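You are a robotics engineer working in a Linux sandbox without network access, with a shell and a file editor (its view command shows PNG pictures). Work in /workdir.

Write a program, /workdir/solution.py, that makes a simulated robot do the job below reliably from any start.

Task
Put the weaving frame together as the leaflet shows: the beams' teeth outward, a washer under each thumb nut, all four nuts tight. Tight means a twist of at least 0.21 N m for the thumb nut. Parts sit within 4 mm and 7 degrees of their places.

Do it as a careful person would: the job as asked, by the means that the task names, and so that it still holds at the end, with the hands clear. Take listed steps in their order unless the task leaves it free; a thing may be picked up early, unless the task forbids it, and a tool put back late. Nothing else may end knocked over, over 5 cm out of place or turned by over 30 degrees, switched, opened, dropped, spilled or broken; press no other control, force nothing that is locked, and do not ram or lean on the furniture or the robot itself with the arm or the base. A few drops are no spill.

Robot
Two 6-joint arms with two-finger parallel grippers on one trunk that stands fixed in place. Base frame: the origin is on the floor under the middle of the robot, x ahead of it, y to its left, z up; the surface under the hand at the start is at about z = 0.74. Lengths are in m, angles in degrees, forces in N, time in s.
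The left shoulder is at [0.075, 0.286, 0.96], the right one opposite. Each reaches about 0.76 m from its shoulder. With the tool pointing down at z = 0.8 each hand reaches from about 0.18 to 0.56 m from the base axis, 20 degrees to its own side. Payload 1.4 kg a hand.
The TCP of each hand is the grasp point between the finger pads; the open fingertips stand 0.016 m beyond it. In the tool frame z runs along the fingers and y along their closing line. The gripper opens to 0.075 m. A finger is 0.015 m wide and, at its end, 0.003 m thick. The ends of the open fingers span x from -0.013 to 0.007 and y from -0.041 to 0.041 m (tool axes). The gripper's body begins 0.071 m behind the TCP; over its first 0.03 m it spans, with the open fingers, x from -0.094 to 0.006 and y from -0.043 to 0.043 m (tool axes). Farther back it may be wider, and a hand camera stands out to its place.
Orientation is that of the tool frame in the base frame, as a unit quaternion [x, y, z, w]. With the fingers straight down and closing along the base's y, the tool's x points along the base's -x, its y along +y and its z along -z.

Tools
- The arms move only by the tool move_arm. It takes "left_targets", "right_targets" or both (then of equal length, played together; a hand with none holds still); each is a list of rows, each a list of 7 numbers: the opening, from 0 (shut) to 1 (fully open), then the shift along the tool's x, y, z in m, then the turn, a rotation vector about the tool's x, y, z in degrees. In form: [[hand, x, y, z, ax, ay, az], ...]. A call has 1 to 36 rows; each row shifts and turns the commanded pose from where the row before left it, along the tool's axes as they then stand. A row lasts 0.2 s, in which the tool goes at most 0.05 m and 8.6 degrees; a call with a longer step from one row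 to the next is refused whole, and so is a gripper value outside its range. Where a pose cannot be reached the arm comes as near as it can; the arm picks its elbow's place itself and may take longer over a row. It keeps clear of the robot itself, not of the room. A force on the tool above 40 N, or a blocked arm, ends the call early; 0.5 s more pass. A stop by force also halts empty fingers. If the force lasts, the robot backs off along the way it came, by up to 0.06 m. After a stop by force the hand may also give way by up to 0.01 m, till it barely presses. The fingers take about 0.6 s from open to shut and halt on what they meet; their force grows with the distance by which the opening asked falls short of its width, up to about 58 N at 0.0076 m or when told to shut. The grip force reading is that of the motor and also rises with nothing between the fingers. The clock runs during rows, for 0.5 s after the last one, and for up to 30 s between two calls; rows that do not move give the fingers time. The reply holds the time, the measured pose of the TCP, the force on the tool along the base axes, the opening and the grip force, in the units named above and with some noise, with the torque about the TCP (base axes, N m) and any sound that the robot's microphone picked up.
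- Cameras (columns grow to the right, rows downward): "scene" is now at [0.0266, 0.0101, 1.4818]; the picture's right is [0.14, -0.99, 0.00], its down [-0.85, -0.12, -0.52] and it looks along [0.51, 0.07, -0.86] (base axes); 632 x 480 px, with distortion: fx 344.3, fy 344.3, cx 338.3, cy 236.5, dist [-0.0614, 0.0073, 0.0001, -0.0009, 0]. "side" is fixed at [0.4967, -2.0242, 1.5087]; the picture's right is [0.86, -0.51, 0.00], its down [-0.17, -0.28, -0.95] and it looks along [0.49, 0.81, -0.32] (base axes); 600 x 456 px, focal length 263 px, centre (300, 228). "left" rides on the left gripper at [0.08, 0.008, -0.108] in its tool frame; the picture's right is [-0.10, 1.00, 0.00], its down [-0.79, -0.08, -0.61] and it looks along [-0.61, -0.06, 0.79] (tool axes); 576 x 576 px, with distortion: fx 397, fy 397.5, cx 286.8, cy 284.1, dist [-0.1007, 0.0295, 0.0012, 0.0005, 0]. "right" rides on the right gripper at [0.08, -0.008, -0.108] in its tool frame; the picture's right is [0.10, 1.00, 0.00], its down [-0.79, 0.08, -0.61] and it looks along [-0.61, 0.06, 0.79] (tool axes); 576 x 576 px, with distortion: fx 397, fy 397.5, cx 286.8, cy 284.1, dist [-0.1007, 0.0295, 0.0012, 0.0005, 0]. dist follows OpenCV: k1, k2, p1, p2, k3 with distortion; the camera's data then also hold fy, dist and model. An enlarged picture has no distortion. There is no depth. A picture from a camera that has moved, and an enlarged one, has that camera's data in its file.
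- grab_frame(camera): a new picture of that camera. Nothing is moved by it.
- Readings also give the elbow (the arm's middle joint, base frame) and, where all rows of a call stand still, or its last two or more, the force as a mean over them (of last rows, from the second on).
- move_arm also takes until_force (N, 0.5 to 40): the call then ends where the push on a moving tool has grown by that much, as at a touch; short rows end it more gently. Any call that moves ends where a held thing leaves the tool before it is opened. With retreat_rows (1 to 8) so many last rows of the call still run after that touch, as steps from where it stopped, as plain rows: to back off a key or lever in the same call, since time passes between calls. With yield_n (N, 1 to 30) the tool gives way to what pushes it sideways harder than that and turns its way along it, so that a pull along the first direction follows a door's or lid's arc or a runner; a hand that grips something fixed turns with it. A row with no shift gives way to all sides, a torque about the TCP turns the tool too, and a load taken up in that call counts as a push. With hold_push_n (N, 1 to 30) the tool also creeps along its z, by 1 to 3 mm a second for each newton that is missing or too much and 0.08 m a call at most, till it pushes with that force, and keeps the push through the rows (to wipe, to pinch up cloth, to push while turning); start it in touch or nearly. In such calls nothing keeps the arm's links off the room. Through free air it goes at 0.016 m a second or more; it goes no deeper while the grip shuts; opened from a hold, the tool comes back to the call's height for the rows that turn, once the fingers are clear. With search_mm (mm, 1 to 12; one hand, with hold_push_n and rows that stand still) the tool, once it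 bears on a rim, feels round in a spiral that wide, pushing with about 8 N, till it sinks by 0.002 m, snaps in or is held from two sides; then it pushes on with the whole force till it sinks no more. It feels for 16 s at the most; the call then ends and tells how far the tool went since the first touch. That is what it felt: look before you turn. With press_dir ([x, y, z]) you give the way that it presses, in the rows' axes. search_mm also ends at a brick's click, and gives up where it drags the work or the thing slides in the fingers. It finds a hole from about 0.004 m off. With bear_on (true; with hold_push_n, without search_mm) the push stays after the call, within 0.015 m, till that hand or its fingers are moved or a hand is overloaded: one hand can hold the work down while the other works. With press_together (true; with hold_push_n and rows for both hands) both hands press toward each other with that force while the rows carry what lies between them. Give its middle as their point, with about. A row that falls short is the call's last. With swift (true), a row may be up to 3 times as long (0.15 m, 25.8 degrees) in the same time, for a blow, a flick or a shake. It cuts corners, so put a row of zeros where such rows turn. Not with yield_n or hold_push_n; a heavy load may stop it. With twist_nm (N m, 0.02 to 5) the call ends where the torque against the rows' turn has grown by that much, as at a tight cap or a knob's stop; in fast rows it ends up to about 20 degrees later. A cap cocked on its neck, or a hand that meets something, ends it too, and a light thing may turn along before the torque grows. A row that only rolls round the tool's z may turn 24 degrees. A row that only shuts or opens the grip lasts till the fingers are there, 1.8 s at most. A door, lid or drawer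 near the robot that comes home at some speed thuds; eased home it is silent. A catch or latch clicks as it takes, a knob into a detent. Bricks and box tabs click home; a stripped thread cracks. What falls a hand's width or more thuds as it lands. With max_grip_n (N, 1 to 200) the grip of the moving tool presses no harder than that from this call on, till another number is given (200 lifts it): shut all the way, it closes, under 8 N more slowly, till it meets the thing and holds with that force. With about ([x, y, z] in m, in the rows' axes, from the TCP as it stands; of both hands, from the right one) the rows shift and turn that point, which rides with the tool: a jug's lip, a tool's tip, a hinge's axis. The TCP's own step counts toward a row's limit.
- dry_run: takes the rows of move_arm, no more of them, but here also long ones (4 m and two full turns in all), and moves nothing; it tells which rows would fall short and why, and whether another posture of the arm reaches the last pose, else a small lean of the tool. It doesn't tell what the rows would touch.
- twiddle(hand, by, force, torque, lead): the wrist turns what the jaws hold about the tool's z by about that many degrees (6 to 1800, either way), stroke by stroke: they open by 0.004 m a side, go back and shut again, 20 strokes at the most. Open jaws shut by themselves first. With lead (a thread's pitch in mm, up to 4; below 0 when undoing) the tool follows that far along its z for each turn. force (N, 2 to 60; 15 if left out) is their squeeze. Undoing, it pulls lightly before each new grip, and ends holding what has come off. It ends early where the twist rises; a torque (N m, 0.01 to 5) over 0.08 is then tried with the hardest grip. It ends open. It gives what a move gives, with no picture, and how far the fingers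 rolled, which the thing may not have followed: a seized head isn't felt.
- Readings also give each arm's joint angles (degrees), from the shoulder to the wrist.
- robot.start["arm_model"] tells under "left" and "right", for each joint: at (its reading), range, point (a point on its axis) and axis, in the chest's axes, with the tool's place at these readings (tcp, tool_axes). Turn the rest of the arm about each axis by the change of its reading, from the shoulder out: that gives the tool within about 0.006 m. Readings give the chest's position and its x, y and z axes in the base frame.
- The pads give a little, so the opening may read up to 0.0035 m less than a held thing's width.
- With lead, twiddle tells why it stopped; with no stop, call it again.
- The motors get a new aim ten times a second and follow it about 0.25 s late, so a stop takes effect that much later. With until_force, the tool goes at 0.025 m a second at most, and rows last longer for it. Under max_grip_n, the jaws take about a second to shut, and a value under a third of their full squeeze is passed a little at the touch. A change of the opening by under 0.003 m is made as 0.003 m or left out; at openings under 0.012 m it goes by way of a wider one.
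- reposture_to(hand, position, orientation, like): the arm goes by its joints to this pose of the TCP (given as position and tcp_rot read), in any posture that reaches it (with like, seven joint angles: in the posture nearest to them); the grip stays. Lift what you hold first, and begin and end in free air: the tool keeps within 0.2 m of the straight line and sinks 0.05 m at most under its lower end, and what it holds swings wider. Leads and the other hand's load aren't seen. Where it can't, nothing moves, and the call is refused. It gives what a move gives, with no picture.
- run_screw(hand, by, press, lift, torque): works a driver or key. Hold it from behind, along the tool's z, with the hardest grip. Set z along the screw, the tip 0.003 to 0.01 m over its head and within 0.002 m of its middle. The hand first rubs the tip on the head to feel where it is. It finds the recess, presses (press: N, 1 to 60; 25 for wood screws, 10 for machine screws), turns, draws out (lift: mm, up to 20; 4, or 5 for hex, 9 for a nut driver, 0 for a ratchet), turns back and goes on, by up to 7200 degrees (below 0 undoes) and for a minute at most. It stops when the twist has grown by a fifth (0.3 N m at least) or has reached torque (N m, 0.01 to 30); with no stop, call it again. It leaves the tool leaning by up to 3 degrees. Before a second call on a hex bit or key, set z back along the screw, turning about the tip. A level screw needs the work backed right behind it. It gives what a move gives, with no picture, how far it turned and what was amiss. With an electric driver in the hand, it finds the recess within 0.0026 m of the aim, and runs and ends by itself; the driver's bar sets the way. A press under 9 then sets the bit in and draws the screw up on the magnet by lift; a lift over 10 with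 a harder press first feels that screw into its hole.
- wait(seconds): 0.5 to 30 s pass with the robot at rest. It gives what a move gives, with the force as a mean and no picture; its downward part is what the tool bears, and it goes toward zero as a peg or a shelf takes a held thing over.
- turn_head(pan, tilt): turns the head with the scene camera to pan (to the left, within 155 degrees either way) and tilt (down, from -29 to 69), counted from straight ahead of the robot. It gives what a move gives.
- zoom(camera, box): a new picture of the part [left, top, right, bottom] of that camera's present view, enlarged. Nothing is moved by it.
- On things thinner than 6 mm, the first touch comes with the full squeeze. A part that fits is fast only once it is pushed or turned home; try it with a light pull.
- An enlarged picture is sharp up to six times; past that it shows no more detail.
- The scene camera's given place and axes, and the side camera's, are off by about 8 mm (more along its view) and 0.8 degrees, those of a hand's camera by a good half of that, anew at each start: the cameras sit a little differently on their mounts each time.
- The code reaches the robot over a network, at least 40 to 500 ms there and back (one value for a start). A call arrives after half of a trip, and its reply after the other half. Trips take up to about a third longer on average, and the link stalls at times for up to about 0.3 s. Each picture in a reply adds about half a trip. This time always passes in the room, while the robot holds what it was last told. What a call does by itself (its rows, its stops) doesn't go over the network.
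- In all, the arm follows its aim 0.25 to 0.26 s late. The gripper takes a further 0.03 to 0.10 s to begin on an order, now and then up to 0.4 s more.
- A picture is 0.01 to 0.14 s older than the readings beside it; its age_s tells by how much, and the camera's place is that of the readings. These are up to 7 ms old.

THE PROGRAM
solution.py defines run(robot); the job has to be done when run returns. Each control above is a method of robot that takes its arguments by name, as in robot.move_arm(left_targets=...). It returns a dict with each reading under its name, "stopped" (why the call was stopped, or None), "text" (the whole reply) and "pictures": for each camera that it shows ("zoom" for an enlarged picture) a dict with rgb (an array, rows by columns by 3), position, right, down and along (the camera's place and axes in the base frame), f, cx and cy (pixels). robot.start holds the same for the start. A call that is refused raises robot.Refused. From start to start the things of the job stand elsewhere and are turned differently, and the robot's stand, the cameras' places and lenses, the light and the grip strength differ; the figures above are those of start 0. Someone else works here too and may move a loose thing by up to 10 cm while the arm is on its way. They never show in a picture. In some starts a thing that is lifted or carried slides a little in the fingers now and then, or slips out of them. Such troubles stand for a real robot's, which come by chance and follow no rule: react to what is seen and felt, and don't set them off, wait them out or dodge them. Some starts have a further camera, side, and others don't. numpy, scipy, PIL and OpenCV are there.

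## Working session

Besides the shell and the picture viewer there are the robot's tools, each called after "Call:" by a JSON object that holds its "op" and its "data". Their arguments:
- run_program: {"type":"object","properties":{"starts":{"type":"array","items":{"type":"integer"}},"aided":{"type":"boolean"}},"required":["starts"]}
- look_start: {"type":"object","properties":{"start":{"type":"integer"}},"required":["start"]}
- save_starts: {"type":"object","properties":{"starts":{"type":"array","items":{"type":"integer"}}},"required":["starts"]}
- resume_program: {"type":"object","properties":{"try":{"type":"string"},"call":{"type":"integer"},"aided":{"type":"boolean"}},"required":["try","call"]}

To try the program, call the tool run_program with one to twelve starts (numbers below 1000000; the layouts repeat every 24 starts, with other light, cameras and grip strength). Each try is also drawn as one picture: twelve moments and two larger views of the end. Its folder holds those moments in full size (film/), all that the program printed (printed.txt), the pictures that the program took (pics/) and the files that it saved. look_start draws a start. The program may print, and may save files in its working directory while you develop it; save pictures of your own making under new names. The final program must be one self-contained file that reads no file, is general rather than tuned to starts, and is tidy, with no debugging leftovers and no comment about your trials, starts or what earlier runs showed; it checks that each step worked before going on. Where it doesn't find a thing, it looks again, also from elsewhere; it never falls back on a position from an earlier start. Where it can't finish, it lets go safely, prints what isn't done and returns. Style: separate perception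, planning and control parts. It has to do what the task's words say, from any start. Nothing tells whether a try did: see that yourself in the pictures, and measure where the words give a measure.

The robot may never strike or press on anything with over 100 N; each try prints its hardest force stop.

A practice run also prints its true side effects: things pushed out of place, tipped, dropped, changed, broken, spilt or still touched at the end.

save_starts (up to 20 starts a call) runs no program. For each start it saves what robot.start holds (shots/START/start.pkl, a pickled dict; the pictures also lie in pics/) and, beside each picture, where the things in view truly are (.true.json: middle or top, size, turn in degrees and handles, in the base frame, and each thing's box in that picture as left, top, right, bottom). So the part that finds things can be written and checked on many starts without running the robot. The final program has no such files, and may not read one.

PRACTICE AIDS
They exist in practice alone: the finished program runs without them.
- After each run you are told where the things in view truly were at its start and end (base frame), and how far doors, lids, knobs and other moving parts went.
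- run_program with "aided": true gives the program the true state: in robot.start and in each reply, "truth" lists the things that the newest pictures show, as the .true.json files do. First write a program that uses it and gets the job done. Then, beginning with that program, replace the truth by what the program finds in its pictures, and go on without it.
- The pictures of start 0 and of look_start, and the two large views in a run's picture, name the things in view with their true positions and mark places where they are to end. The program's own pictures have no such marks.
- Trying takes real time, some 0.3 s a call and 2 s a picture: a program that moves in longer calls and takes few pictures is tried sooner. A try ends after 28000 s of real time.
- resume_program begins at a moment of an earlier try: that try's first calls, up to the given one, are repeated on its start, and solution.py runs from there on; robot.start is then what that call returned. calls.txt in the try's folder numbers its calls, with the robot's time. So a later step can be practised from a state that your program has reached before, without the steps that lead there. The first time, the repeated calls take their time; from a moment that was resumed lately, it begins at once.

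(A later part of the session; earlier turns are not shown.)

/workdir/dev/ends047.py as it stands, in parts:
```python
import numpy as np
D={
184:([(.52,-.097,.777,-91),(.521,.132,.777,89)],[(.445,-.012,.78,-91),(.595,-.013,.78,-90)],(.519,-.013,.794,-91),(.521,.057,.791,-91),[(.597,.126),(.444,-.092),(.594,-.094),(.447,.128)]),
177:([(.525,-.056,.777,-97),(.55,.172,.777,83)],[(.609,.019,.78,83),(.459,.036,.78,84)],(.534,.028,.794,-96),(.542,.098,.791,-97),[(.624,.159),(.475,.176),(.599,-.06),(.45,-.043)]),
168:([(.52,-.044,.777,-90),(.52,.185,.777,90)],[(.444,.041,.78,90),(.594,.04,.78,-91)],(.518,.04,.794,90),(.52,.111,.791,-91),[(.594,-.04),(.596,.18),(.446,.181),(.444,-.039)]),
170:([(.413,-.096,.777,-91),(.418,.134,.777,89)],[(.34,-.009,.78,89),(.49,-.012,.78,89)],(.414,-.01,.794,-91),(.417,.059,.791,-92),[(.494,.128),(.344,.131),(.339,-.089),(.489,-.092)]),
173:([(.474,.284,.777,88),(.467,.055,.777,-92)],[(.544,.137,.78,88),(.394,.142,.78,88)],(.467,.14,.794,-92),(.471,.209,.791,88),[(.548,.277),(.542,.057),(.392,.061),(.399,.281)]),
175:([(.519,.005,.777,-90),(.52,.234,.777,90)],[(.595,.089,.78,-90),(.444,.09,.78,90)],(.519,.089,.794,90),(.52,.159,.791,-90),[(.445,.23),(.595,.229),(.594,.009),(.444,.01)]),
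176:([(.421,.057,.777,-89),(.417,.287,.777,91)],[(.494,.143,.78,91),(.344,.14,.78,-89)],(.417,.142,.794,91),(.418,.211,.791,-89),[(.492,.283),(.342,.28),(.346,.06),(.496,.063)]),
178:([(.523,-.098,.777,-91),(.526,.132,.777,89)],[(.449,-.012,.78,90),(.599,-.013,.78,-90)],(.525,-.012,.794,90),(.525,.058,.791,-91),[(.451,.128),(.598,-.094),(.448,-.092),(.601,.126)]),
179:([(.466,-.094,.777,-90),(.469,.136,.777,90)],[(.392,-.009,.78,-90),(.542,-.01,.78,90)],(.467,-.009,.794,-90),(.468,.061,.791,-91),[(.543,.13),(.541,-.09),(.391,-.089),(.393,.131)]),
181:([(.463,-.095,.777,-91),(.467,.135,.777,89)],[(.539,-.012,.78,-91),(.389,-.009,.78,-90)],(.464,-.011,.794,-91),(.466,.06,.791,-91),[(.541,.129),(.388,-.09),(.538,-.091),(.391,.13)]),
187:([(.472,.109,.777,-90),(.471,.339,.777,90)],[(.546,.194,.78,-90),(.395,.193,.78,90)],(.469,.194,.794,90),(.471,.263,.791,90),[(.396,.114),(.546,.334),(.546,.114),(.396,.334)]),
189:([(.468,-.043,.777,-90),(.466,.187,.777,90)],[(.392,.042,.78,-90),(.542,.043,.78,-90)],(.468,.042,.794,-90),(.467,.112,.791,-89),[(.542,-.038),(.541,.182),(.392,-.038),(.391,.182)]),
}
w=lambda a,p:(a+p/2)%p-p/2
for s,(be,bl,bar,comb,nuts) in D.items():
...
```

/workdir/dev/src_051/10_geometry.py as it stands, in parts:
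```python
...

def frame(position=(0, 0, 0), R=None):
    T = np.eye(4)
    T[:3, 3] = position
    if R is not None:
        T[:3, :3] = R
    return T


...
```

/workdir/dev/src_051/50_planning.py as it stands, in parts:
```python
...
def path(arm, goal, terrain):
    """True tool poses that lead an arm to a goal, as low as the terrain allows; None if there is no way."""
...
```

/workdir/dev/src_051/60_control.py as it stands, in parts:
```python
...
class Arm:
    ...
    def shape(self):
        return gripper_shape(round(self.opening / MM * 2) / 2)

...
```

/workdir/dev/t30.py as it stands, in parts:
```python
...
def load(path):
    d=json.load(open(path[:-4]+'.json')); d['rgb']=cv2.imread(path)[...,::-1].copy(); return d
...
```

```bash
cd /workdir && md5sum solution.py dev/solution_clean_051.py && python3 - <<'P'
src=open('dev/ends047.py').read()
tail=src[src.index('w=lambda'):]
D='''import numpy as np
D={
193:([(.524,.059,.777,-91),(.525,.288,.777,89)],[(.449,.144,.78,-90),(.599,.143,.78,-90)],(.524,.144,.794,89),(.524,.214,.791,-90),[(.6,.283),(.598,.063),(.448,.064),(.45,.284)]),
195:([(.522,.008,.777,-92),(.528,.237,.777,89)],[(.448,.095,.78,-91),(.598,.09,.78,-91)],(.523,.093,.794,89),(.525,.162,.791,-91),[(.602,.231),(.596,.011),(.446,.014),(.452,.234)]),
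196:([(.467,-.043,.777,-90),(.466,.186,.777,90)],[(.391,.041,.78,-90),(.541,.04,.78,90)],(.465,.041,.794,90),(.467,.111,.791,-91),[(.542,.181),(.392,.181),(.391,-.039),(.541,-.039)]),
198:([(.525,.009,.777,-89),(.52,.238,.777,91)],[(.598,.094,.78,91),(.447,.092,.78,-89)],(.521,.093,.794,91),(.522,.163,.791,-89),[(.595,.235),(.599,.015),(.449,.012),(.445,.232)]),
204:([(.519,.29,.777,91),(.523,.059,.777,-89)],[(.447,.143,.78,91),(.596,.145,.78,-89)],(.522,.144,.794,91),(.52,.215,.791,91),[(.594,.286),(.597,.066),(.444,.283),(.447,.063)]),
206:([(.418,-.045,.777,-91),(.42,.185,.777,90)],[(.493,.039,.78,-91),(.344,.04,.78,-91)],(.418,.039,.794,89),(.419,.11,.791,-91),[(.495,.179),(.345,.181),(.493,-.041),(.343,-.039)]),
207:([(.416,.007,.777,-91),(.417,.237,.777,90)],[(.492,.091,.78,90),(.341,.092,.78,90)],(.416,.092,.794,-90),(.417,.162,.791,90),[(.491,.012),(.492,.232),(.341,.012),(.342,.232)]),
209:([(.522,.06,.777,-90),(.521,.29,.777,90)],[(.446,.144,.78,90),(.596,.145,.78,-90)],(.521,.145,.794,-90),(.521,.214,.791,90),[(.596,.285),(.447,.064),(.597,.065),(.446,.284)]),
210:([(.412,-.045,.777,-91),(.417,.184,.777,89)],[(.339,.041,.78,89),(.488,.038,.78,-92)],(.414,.039,.794,89),(.415,.11,.791,89),[(.492,.178),(.487,-.042),(.337,-.039),(.342,.181)]),
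212:([(.524,-.093,.777,-90),(.523,.137,.777,90)],[(.598,-.008,.78,90),(.448,-.008,.78,90)],(.522,-.008,.794,90),(.523,.062,.791,-90),[(.448,-.088),(.598,.132),(.598,-.088),(.448,.132)]),
214:([(.471,.109,.777,-90),(.47,.339,.777,90)],[(.546,.195,.78,90),(.396,.194,.78,-90)],(.47,.195,.794,-89),(.47,.264,.791,90),[(.395,.334),(.546,.115),(.545,.335),(.396,.114)]),
215:([(.525,-.041,.777,-89),(.521,.188,.777,91)],[(.448,.042,.78,-89),(.598,.044,.78,91)],(.523,.043,.794,-89),(.522,.113,.791,-89),[(.599,-.035),(.596,.185),(.449,-.038),(.446,.182)]),
}
'''
open('dev/ends051.py','w').write(D+tail)
P
python3 dev/ends051.py; ls runs/051_start193 runs/051_start193/film; cat dev/setbacks.py dev/sheetpics.py
```

```text
4a2b0900c846040c97b2b2a84e6505f7  solution.py
4a2b0900c846040c97b2b2a84e6505f7  dev/solution_clean_051.py
193 frame [0.524 0.174] -0.5 beam 1.1mm/0.5 beam 0.5mm/0.5 block 0.3mm/0.5 block 0.3mm/0.5 bar 0.6mm/0.5 comb 0.6mm/0.5
195 frame [0.524 0.122] -1.4 beam 1.0mm/0.6 beam 1.2mm/0.4 block 0.7mm/0.4 block 0.7mm/0.4 bar 0.6mm/0.4 comb 0.5mm/0.4
196 frame [0.466 0.071] -0.2 beam 1.3mm/0.2 beam 0.9mm/0.2 block 0.5mm/0.2 block 0.9mm/0.2 bar 1.4mm/0.2 comb 0.4mm/0.8
198 frame [0.522 0.124] 1.1 beam 1.0mm/0.1 beam 0.5mm/0.1 block 1.0mm/0.1 block 0.6mm/0.1 bar 1.6mm/0.1 comb 0.9mm/0.1
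204 frame [0.52  0.174] 0.9 beam 0.6mm/0.1 beam 0.9mm/0.1 block 1.1mm/0.1 block 0.7mm/0.1 bar 1.1mm/0.1 comb 0.5mm/0.1
206 frame [0.419 0.07 ] -0.6 beam 0.2mm/0.4 beam 0.2mm/0.6 block 0.7mm/0.4 block 0.8mm/0.4 bar 1.2mm/0.4 comb 0.4mm/0.4
207 frame [0.417 0.122] -0.2 beam 0.1mm/0.8 beam 0.1mm/0.2 block 1.0mm/0.2 block 0.5mm/0.2 bar 0.4mm/0.2 comb 0.4mm/0.2
209 frame [0.522 0.174] 0.3 beam 0.5mm/0.3 beam 0.5mm/0.3 block 0.7mm/0.3 block 0.7mm/0.3 bar 0.8mm/0.3 comb 0.6mm/0.3
210 frame [0.415 0.069] -1.3 beam 0.5mm/0.3 beam 0.5mm/0.3 block 0.2mm/0.3 block 0.8mm/0.7 bar 0.5mm/0.3 comb 0.6mm/0.3
212 frame [0.523 0.022] 0.0 beam 1.0mm/0.0 beam 0.0mm/0.0 block 0.0mm/0.0 block 0.0mm/0.0 bar 1.0mm/0.0 comb 0.0mm/0.0
214 frame [0.471 0.224] 0.3 beam 0.5mm/0.3 beam 0.5mm/0.3 block 0.4mm/0.3 block 0.4mm/0.3 bar 0.8mm/0.7 comb 0.6mm/0.3
215 frame [0.522 0.074] 0.9 beam 0.9mm/0.1 beam 0.6mm/0.1 block 0.3mm/0.1 block 0.7mm/0.1 bar 0.5mm/0.1 comb 0.5mm/0.1
runs/051_start193:
calls.txt
film
film.png
pics
printed.txt
solution.py

runs/051_start193/film:
00_0s.png
01_42s.png
02_102s.png
03_175s.png
04_251s.png
05_368s.png
06_519s.png
07_725s.png
08_962s.png
09_1190s.png
10_1384s.png
11_1525s.png
# setbacks.py RUN:SCENEPIC ... : a row each, the last hand pictures before that look-over and its scene picture
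import cv2,numpy as np,glob,os,sys
n=lambda f:int(os.path.basename(f).split('_')[0]); S=250; rows=[]
for a in sys.argv[1:]:
    run,k=a.split(':'); k=int(k)
    fs=[f for f in sorted(glob.glob(f'/workdir/runs/{run}/pics/*.png'),key=n) if n(f)<=k and 'zoom' not in f][-6:]
    ims=[]
    for f in fs:
        im=cv2.imread(f)
        if 'scene' in f: im=im[60:330,90:560]
        im=cv2.resize(im,(S*(2 if f==fs[-1] else 1)*(4 if f==fs[-1] else 5)//5,S),interpolation=cv2.INTER_AREA); cv2.putText(im,run[9:]+' '+os.path.basename(f)[:-4],(4,16),0,0.5,(0,255,255),2); ims.append(im)
    rows.append(np.concatenate(ims,1))
cv2.imwrite('/workdir/pics/s.png',np.concatenate(rows))
# sheetpics.py RUN FROM TO [size]
import cv2,numpy as np,glob,os,sys
n=lambda f:int(os.path.basename(f).split('_')[0]); S=int(sys.argv[4]) if len(sys.argv)>4 else 300
fs=[f for f in sorted(glob.glob(f'/workdir/runs/{sys.argv[1]}/pics/*.png'),key=n) if int(sys.argv[2])<=n(f)<=int(sys.argv[3]) and 'zoom' not in f]
ims=[]
for f in fs:
    im=cv2.resize(cv2.imread(f),(S,S),interpolation=cv2.INTER_AREA); cv2.putText(im,os.path.basename(f)[:-4],(4,16),0,0.5,(0,255,255),2); ims.append(im)
c=1500//S; ims+=[ims[0]*0]*(-len(ims)%c)
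cv2.imwrite('/workdir/pics/s.png',np.concatenate([np.concatenate(ims[i:i+c],1) for i in range(0,len(ims),c)]))
```

View /workdir/runs/051_start193/film.png

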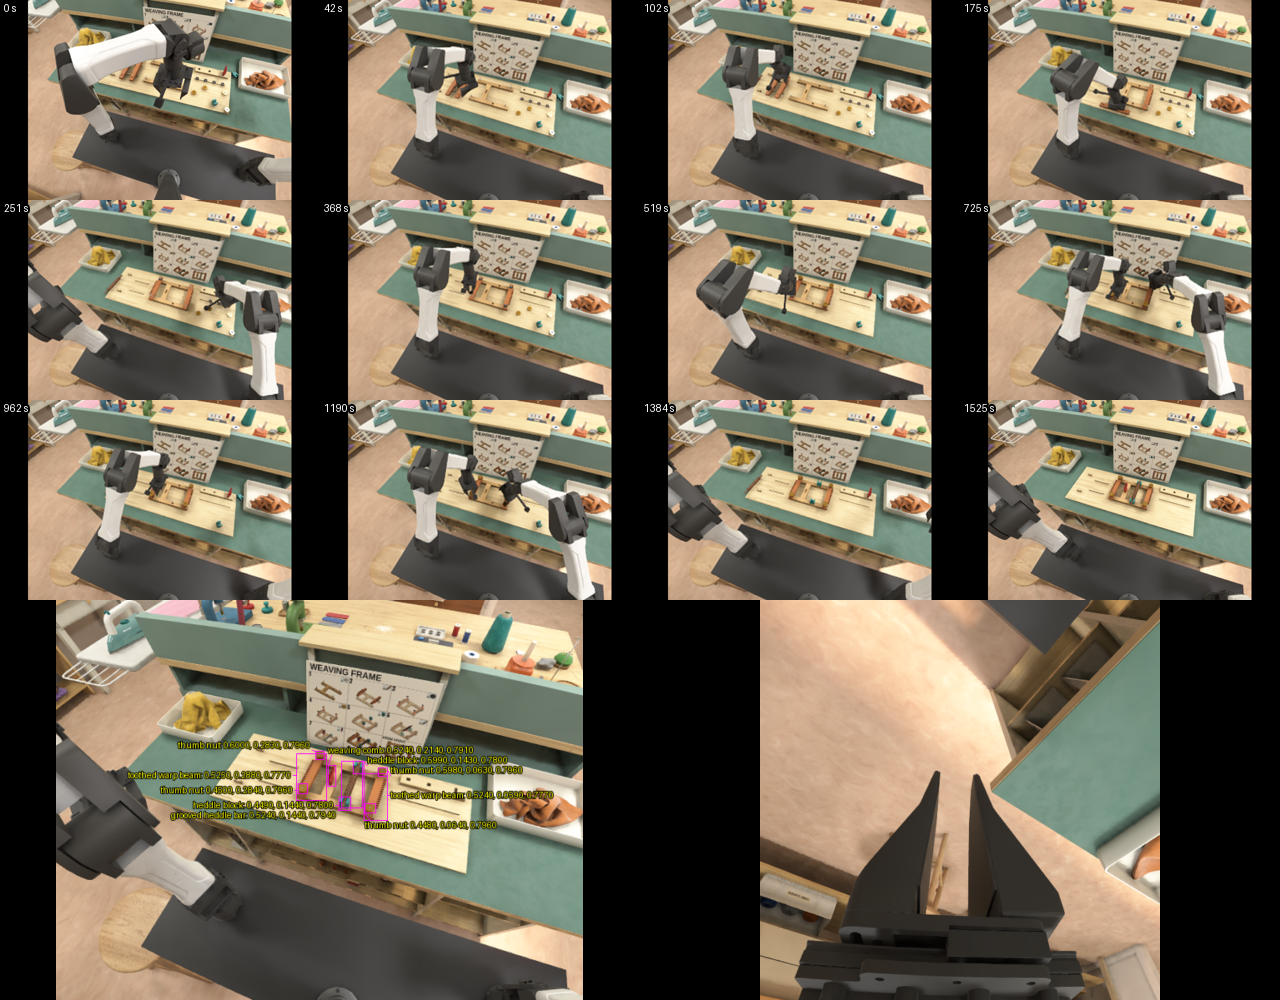

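```bash
cd /workdir && for s in 193 204 207; do echo == $s; ls runs/051_start$s/pics | grep scene | sort -n | tr '\n' ' '; echo; done; for s in 195; do echo == $s; ls runs/051_start$s/pics | grep scene | sort -n | tr '\n' ' '; echo; ls runs/051_start$s/pics | sort -n | tail -12; tail -8 runs/051_start$s/calls.txt | cut -c1-200; done
```

```text
== 193
000_scene.json 000_scene.png 006_scene.json 006_scene.png 008_scene.json 008_scene.png 710_scene.json 710_scene.png 837_scene.json 837_scene.png 
== 204
000_scene.json 000_scene.png 006_scene.json 006_scene.png 008_scene.json 008_scene.png 270_scene.json 270_scene.png 866_scene.json 866_scene.png 
== 207
000_scene.json 000_scene.png 006_scene.json 006_scene.png 008_scene.json 008_scene.png 769_scene.json 769_scene.png 829_scene.json 829_scene.png 
== 195
000_scene.json 000_scene.png 006_scene.json 006_scene.png 008_scene.json 008_scene.png 820_scene.json 820_scene.png 
821_zoom.json
821_zoom.png
822_zoom.json
822_zoom.png
823_zoom.json
823_zoom.png
824_zoom.json
824_zoom.png
825_zoom.json
825_zoom.png
826_zoom.json
826_zoom.png
763 1514.2 s grab_frame
764 1514.5 s zoom
765 1514.9 s zoom
766 1515.2 s zoom
767 1515.6 s zoom
768 1515.9 s zoom
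769 1516.2 s zoom
770 1521.3 s move_arm
```

```bash
cd /workdir && python3 dev/setbacks.py 051_start193:710 051_start204:270 051_start207:769 && python3 - <<'P'
import cv2,numpy as np,glob,os,json
n=lambda f:int(os.path.basename(f).split('_')[0])
C={193:(.524,.174),195:(.524,.122),196:(.466,.071),198:(.522,.124),204:(.52,.174),206:(.419,.07),207:(.417,.122),209:(.522,.174),210:(.415,.069),212:(.523,.022),214:(.471,.224),215:(.522,.074)}
ims=[]
for s,(cx,cy) in C.items():
    fs=sorted(glob.glob(f'runs/051_start{s}/pics/*.png'),key=n)
    last=max(n(f) for f in fs if 'scene' in f)
    zs=[f for f in fs if n(f)>last and 'zoom' in f]
    W,H=480,400; sc=0.00072
    u,v=np.meshgrid(np.arange(W),np.arange(H))
    P=np.stack([cx-(v-H/2)*sc,cy-(u-W/2)*sc,np.full(u.shape,.785)],-1)
    out=np.zeros((H,W,3),np.uint8)
    for f in zs:
        j=json.load(open(f[:-4]+'.json')); im=cv2.imread(f)
        d=P-np.array(j['position']); al=j.get('along',j.get('forward')); z=d@np.array(al); F=j.get('f',j.get('fx'))
        x=(F*(d@np.array(j['right']))/z+j['cx']).astype(np.float32); y=(F*(d@np.array(j['down']))/z+j['cy']).astype(np.float32)
        ok=(x>1)&(y>1)&(x<im.shape[1]-2)&(y<im.shape[0]-2)
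        out[ok]=cv2.remap(im,x,y,cv2.INTER_LINEAR)[ok]
    cv2.putText(out,str(s),(6,22),0,0.7,(255,0,0),2); ims.append(out)
cv2.imwrite('pics/ends051.png',np.concatenate([np.concatenate(ims[i:i+4],1) for i in range(0,12,4)]))
P
```

```text
(no output)
```

View /workdir/pics/ends051.png

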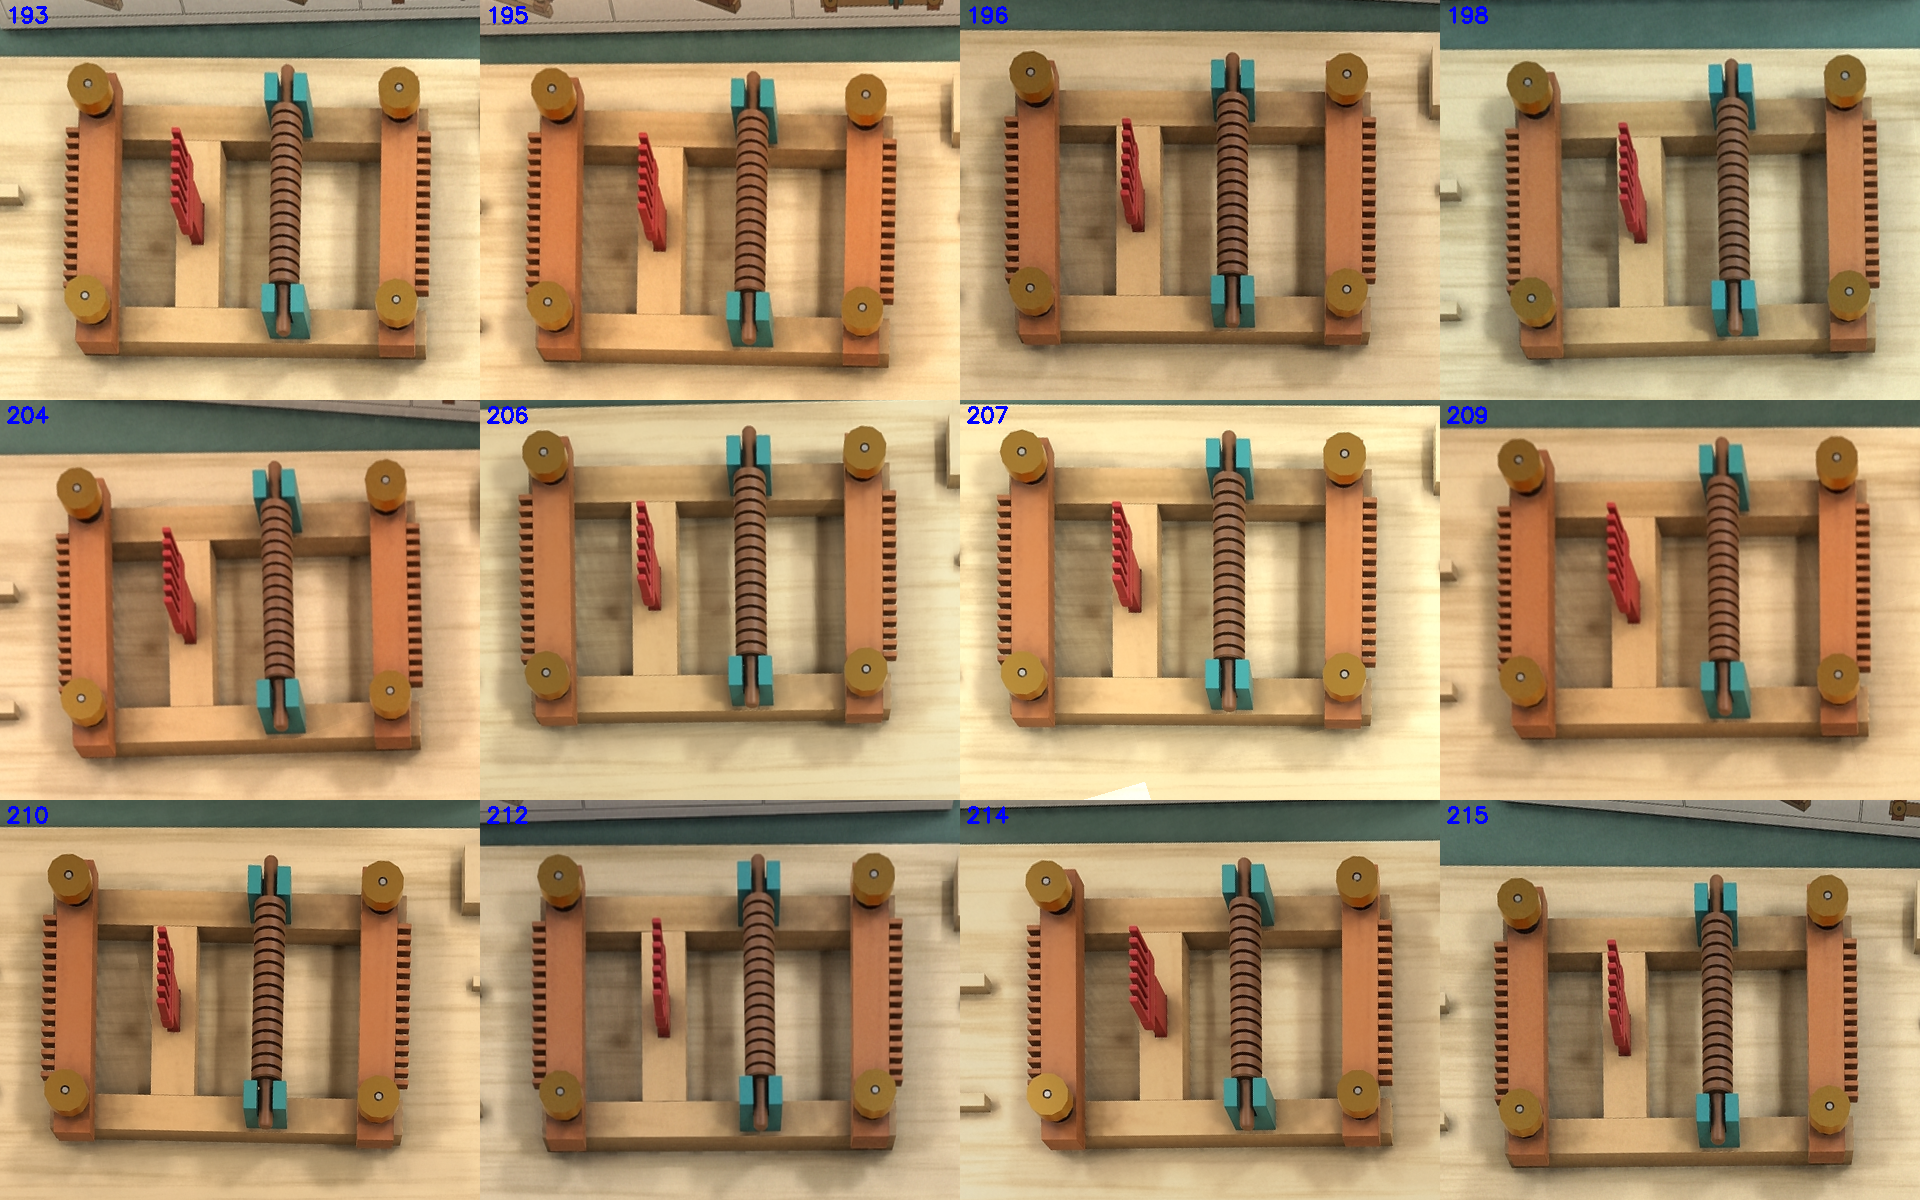

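View /workdir/pics/s.png

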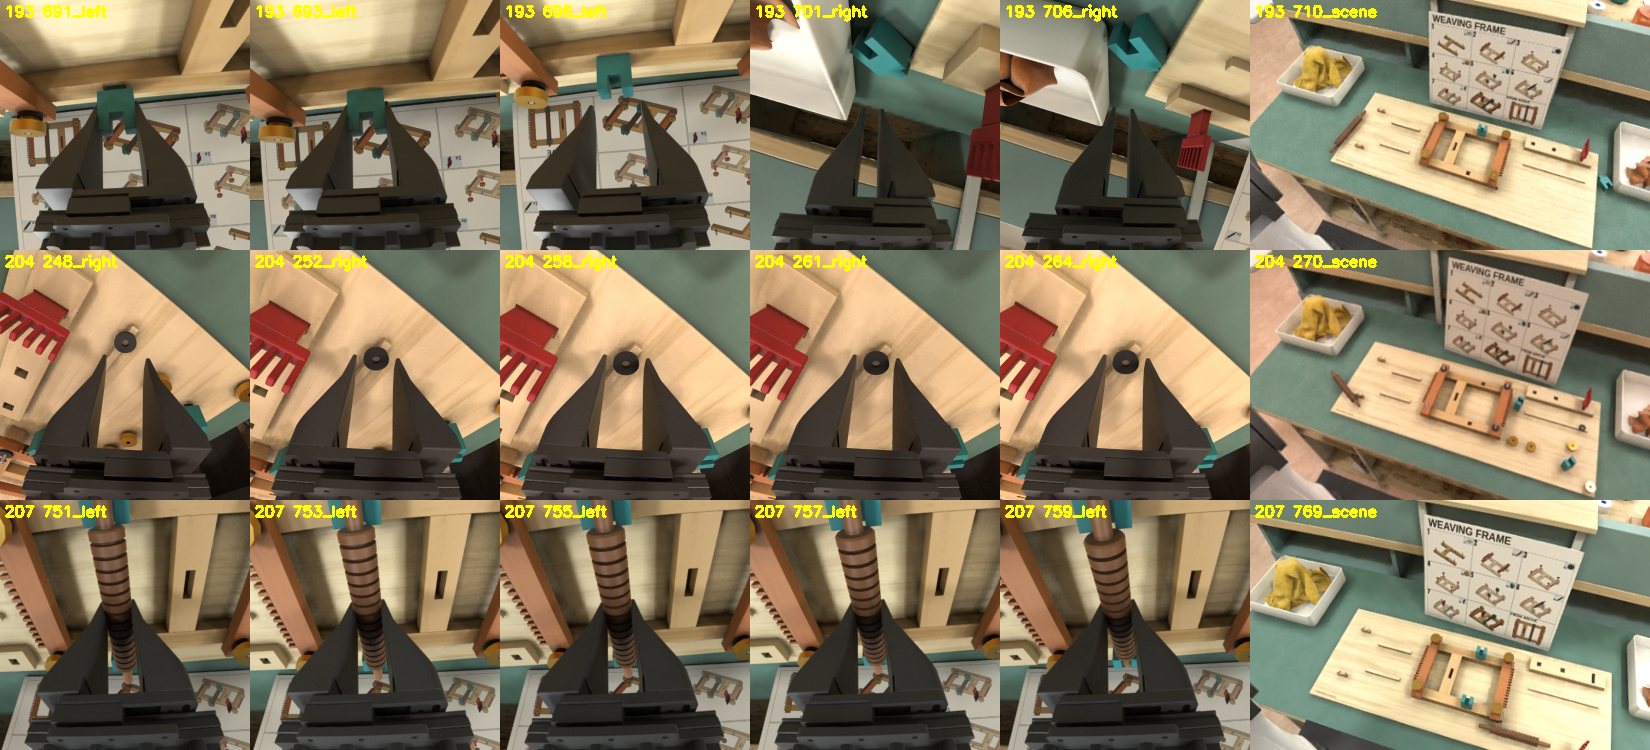

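```bash
cd /workdir && python3 dev/sheetpics.py 051_start207 735 830 250; sed -n 700,735p runs/051_start207/calls.txt | cut -c1-140; grep -n "is not in the fingers as it was" -B14 -A3 solution.py; grep -n "def put_down\|def set_down\|def let_go\|def abandon\|def give_up\|def recover" solution.py
```

```text
700 1282.7 s move_arm
701 1282.9 s grab_frame
702 1284.2 s move_arm
703 1284.3 s grab_frame
704 1287.3 s move_arm
705 1287.4 s grab_frame
706 1290.2 s move_arm
707 1295.7 s move_arm
708 1298.2 s move_arm
709 1299.7 s move_arm
710 1301.5 s move_arm
711 1302.6 s move_arm
712 1310.6 s move_arm
713 1312.3 s move_arm
714 1312.5 s grab_frame
715 1312.7 s zoom
716 1313.0 s zoom
717 1313.2 s zoom
718 1313.5 s zoom
719 1313.7 s zoom
720 1314.0 s zoom
721 1314.2 s zoom
722 1314.4 s zoom
723 1314.7 s zoom
724 1314.9 s zoom
725 1315.1 s zoom
726 1315.4 s zoom
727 1328.3 s move_arm
728 1329.8 s move_arm
729 1329.9 s grab_frame
730 1331.5 s move_arm
731 1331.6 s grab_frame
732 1333.4 s move_arm
733 1333.5 s grab_frame
734 1335.7 s move_arm
735 1337.0 s move_arm
2207-        part.carrier, part.local = arm, shifted(squared, -EY * (squared @ move.grasp)[1, 3])
2208-        part.spread, part.place, arm.load = spread_of(0.5 if part.level else 1.5, 1.5 if part.level else 4), None, part
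2209-        arm.glide(shifted(arm.pose, out * (part.kind.entries[0] + 8 * MM)), step=0.008)
2210-        self.check_load(arm, glance=True)
2211-        return True
2212-
2213-    def check_load(self, arm, pressing=False, glance=False):
2214-        """Looks at the part in a hand and at what is under it.
2215-
2216-        A washer hardly shows against a shadow, or tipped on its stud: there the fingers' opening has to vouch for it.
2217-        """
2218-        part = arm.load
2219-        least = 0 if part.kind is WASHER and (pressing or glance) else FAINT
2220-        if arm.opening < 0.6 * part.kind.widths.min() or self.eyes.look(arm, part, pressing) < least:
2221:            raise Setback(f"the {part.kind.name} is not in the fingers as it was")
2222-
2223-    def hover(self, arm, goals, width, entry=0.0):
2224-        """Brings a held part over the best of some goals, anew if it has slid; returns the pose that it is to take."""
2243:    def set_down(self, arm, stopovers, width):
2254:    def let_go(self, arm, width):
```

```bash
cd /workdir && wc -l solution.py && cmp solution.py runs/051_start215/solution.py && echo "same as tested"; python3 -m pyflakes solution.py 2>&1 | head; grep -nE "print\(|TODO|debug|trial|start [0-9]|run [0-9]" solution.py; cat src/70_job.py
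```

```text
2599 solution.py
same as tested
python3.13: No module named pyflakes
2578:                print(f"Looking again: {setback}.")
2589:        print("Not done: " + "; ".join(left) + "." if left else "The weaving frame is put together.")
# ======================================================================================
# The job
# ======================================================================================
class Job:
    """Works through the leaflet's steps; after a setback it starts again from what it then sees."""
    MOST_SETBACKS = 24
    MOST_STALLS = 8    # setbacks in a row with nothing done between them
    MOST_MOVES = 12    # for one place

    def __init__(self, robot):
        self.robot, self.scene = robot, Scene()
        self.arms = [Arm(robot, side) for side in ("left", "right")]
        self.arms[0].partner, self.arms[1].partner = self.arms[::-1]
        self.eyes = Eyes(robot, self.scene)
        self.hands = Hands(self.scene, self.arms, self.eyes)
        self.calibrated = False
        self.troubles = (Setback, robot.Refused, ValueError, IndexError, cv2.error)

    def to_do(self):
        """What is left, in the leaflet's order: a kind for each vacant place, and each nut that is not tight."""
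        left = []
        for kind in STEPS:
            left += [kind] * len(self.scene.vacant(kind))
            left += [nut for nut in self.scene.seated(NUT) if kind is NUT and not nut.tight]
        return left

    def look_over(self):
        """Takes the hands out of the way and finds everything afresh."""
        self.hands.clear()
        if self.scene.board is None:
            self.eyes.find_board()
            self.calibrated = False
        self.eyes.survey()
        for arm in () if self.calibrated else self.arms:
            self.hands.calibrate(arm)
        self.calibrated = True

    def fill(self, kind):
        """Fills one of a kind's places."""
        scene, arms, vacant = self.scene, self.arms, self.scene.vacant(kind)
        for _ in range(self.MOST_MOVES):
            if not scene.loose(kind):
                self.seek(kind)
            elif move := (kind is BEAM and making_room(scene, arms) or next_move(scene, arms, kind)
                          or fetching(scene, arms, kind)):
                self.hands.carry(move)
            else:
                for part in scene.loose(kind):
                    scene.doubt(part)
                raise Setback(f"no {kind.name} can be taken to its place")
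            if scene.vacant(kind) != vacant:
                return
        raise Setback(f"no {kind.name} gets to its place")

    def seek(self, kind):
        """Looks for a missing part: under those that lean on something, or else from other sides."""
        if move := uncovering(self.scene, self.arms, kind):
            self.hands.carry(move)
            self.look_over()
        else:
            self.hands.search(kind)

    def work(self):
        """Goes on until a look over the finished frame shows nothing left to do."""
        stalls = 0
        for _ in range(self.MOST_SETBACKS):
            try:
                self.look_over()
                if not self.to_do():
                    return
                while self.to_do():
                    step = self.to_do()[0]
                    if isinstance(step, Kind):
                        self.fill(step)
                    else:
                        Screwing(self.hands, step).run()
                    stalls = 0
            except self.troubles as setback:
                print(f"Looking again: {setback}.")
                for arm in self.arms:
                    arm.misses.append(arm.pose)
                stalls += 1
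                self.calibrated &= stalls != 3
                if stalls == self.MOST_STALLS:
                    return

    def report(self):
        left = [f"a {step.name} is not in its place" if isinstance(step, Kind) else "a nut is not tight"
                for step in self.to_do()]
        print("Not done: " + "; ".join(left) + "." if left else "The weaving frame is put together.")


def run(robot):
    job = Job(robot)
    try:
        job.work()
    finally:
        with contextlib.suppress(*job.troubles):
            job.hands.clear()
        job.report()
```

View /workdir/pics/s.png

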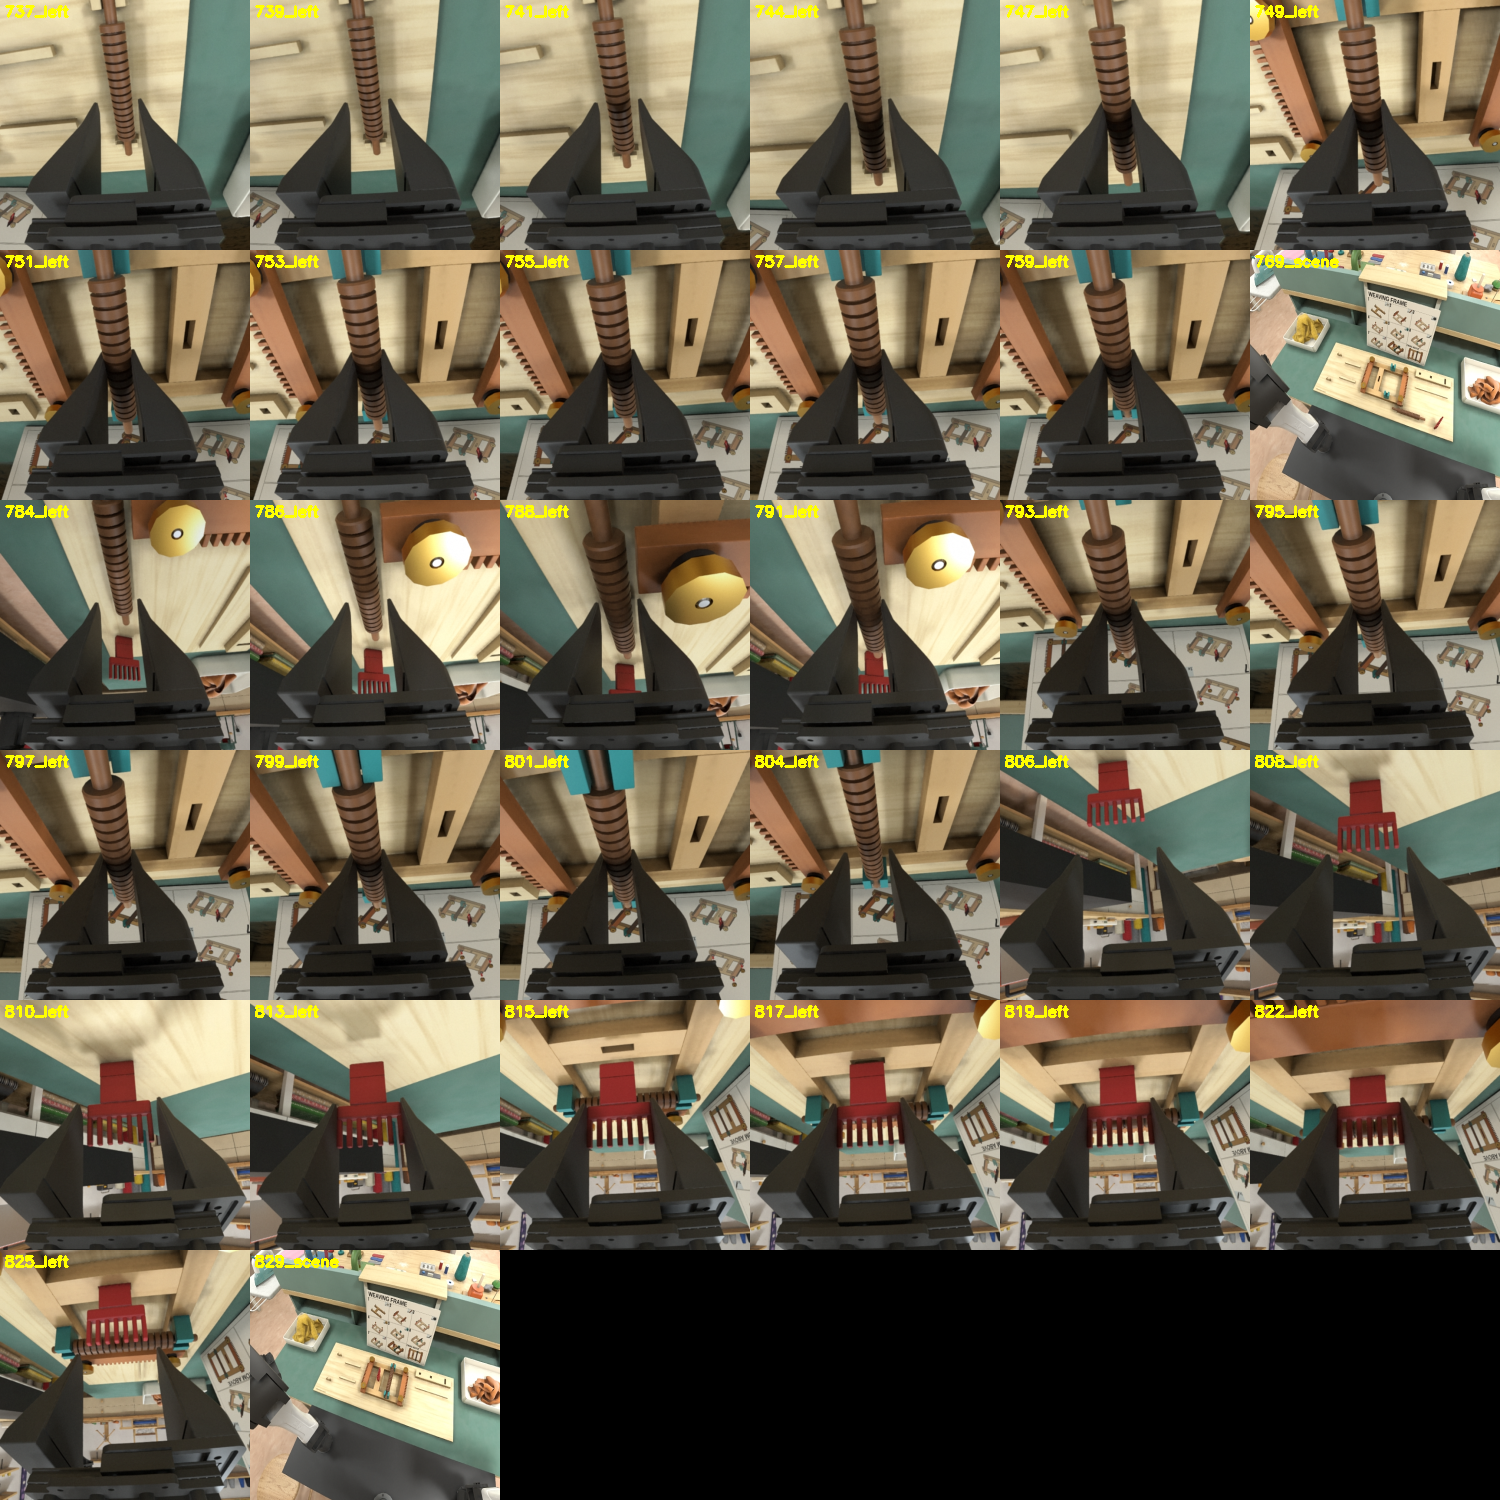

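```bash
cd /workdir && grep -n "    def clear" -A48 solution.py
```

```text
535:    def clearance(self, points):
536-        """How far the lowest of some points (..., n, 3) stays above the map."""
537-        return (points[..., 2] - self.height(points)).min(-1)
538-
539-
540-class Scene:
541-    """The board, the base and the parts as last seen, and what else stands on the bench."""
542-
543-    def __init__(self):
544-        self.board = self.base = None
545-        self.parts = []
546-        self.surroundings = Terrain()
547-        self.doubted = []   # sightings that have come to nothing: (kind, middle)
548-
549-    def loose(self, kind=None):
550-        return [p for p in self.parts if p.carrier is None and kind in (None, p.kind)]
551-
552-    def seated(self, kind=None):
553-        return [p for p in self.parts if p.place is not None and kind in (None, p.kind)]
554-
555-    def vacant(self, kind):
556-        return [i for i in range(len(kind.places)) if all(p.place != i for p in self.seated(kind))]
557-
558-    def place_pose(self, kind, place):
559-        return self.base.pose @ kind.places[place]
560-
561-    def missing(self, kind):
562-        return len(kind.places) - sum(part.kind is kind for part in self.parts)
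563-
564-    def doubt(self, part):
565-        self.doubted.append((part.kind, part.middle))
566-
567-    def seat(self, part):
568-        """Counts a part as seated if it is seen to sit in a vacant place; returns whether it does."""
569-        kind = part.kind
570-        for place in self.vacant(kind):
571-            sideways, heights, angle = offset_from(kind, part.pose, self.place_pose(kind, place))
572-            upright = angle < max(5, math.degrees(2.5 * MM / kind.shape.radius))
573-            if upright and sideways < 3.5 * MM and -6 * MM < heights.min() and heights.max() < kind.thread + 2.5 * MM:
574-                seen = inverse(self.base.pose) @ kind.nearest(part.pose, self.place_pose(kind, place))
575-                height = kind.places[place][2, 3] + np.clip(heights.max(), 0, kind.thread)
576-                flats = inverse(self.base.pose) @ part.pose if kind is NUT else seen
577-                part.carrier, part.local = self.base, at(*seen[:2, 3] / MM, height / MM, heading(flats[:3, 0]))
578-                part.place, part.level = place, False
579-                return True
580-        return False
581-
582-    def terrain(self, without=()):
583-        bodies = [self.board, self.base] + self.loose() + self.seated()
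--
2324:    def clear(self):
2325-        """Empties both hands, lifts them off whatever they touch, and parks them."""
2326-        for arm in self.arms:
2327-            if arm.load is not None:
2328-                if arm.opening > 0.6 * arm.load.kind.widths.min():
2329-                    self.put_away(arm)
2330-                self.let_go(arm, arm.opening)
2331-            elif 3 * MM < arm.opening > arm.grip:
2332-                arm.set_grip(arm.opening + 2 * SPARE)
2333-            if arm.pose[2, 3] < BOARD_TOP + 0.08:
2334-                arm.glide(shifted(arm.pose, way_out(arm.pose) * 0.045), step=0.008)
2335-        for arm in sorted(self.arms, key=lambda arm: -arm.linkage.angles(arm.pose)[0] * np.sign(arm.linkage.swivel[1])):
2336-            self.park(arm)
2337-
2338-    def search(self, kind):
2339-        """Looks over the bench with the hands' cameras, until no part of a kind is missing."""
2340-        scene = self.scene
2341-        for y, x in itertools.product((-380, -230, -80, 80, 230, 380, -500, 500), (70, -70)):
2342-            spot = apply(scene.board.pose, np.array([x, y, 0]) * MM)
2343-            arm = min(self.arms, key=lambda arm: np.linalg.norm(spot - arm.linkage.swivel))
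2344-            out = (spot - arm.linkage.swivel) * [1, 1, 0]
2345-            axes = turn(EZ, heading(out)) @ turn(EY, -np.interp(np.linalg.norm(out), (0.35, 0.65), (-10, 25)))
2346-            spot = arm.linkage.swivel + unit(out) * min(np.linalg.norm(out) - 0.06, 0.5)
2347-            with contextlib.suppress(Setback):
2348-                self.bring(arm, frame(np.r_[spot[:2], BOARD_TOP + 0.13], axes[:3, :3] @ DOWN))
2349-                self.eyes.look(arm)
2350-                self.eyes.find_parts(self.eyes.finder(arm, SURE), kinds=[kind])
2351-            if not scene.missing(kind):
2352-                return
2353-        if not scene.loose(kind):
2354-            scene.doubted.clear()
2355-            raise Setback(f"a {kind.name} is nowhere to be seen")
2356-
2357-
2358-# ======================================================================================
2359-# Control: screwing the nuts down
2360-# ======================================================================================
2361-class Screwing:
2362-    """Runs one nut down its stud and tightens it, with the other hand holding the base."""
2363-    TWIST = 0.36       # N m, on top of what is read while the nut runs freely
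2364-    STIFFNESS = 0.025  # N m per degree, once it is seated
2365-    PROOF = 6          # as much as two readings of the full twist
2366-    PITCH = 1 * MM
2367-    MOST_TURNS = 14
2368-    LEANING = 8 * MM   # how far the holding hand aims below the base's top
2369-    OPEN, SHUT = NUT.widths[0] + 9 * MM, NUT.widths[0] - 5 * MM
2370-
2371-    def __init__(self, hands, nut):
2372-        self.hands, self.scene, self.eyes, self.nut = hands, hands.scene, hands.eyes, nut
```

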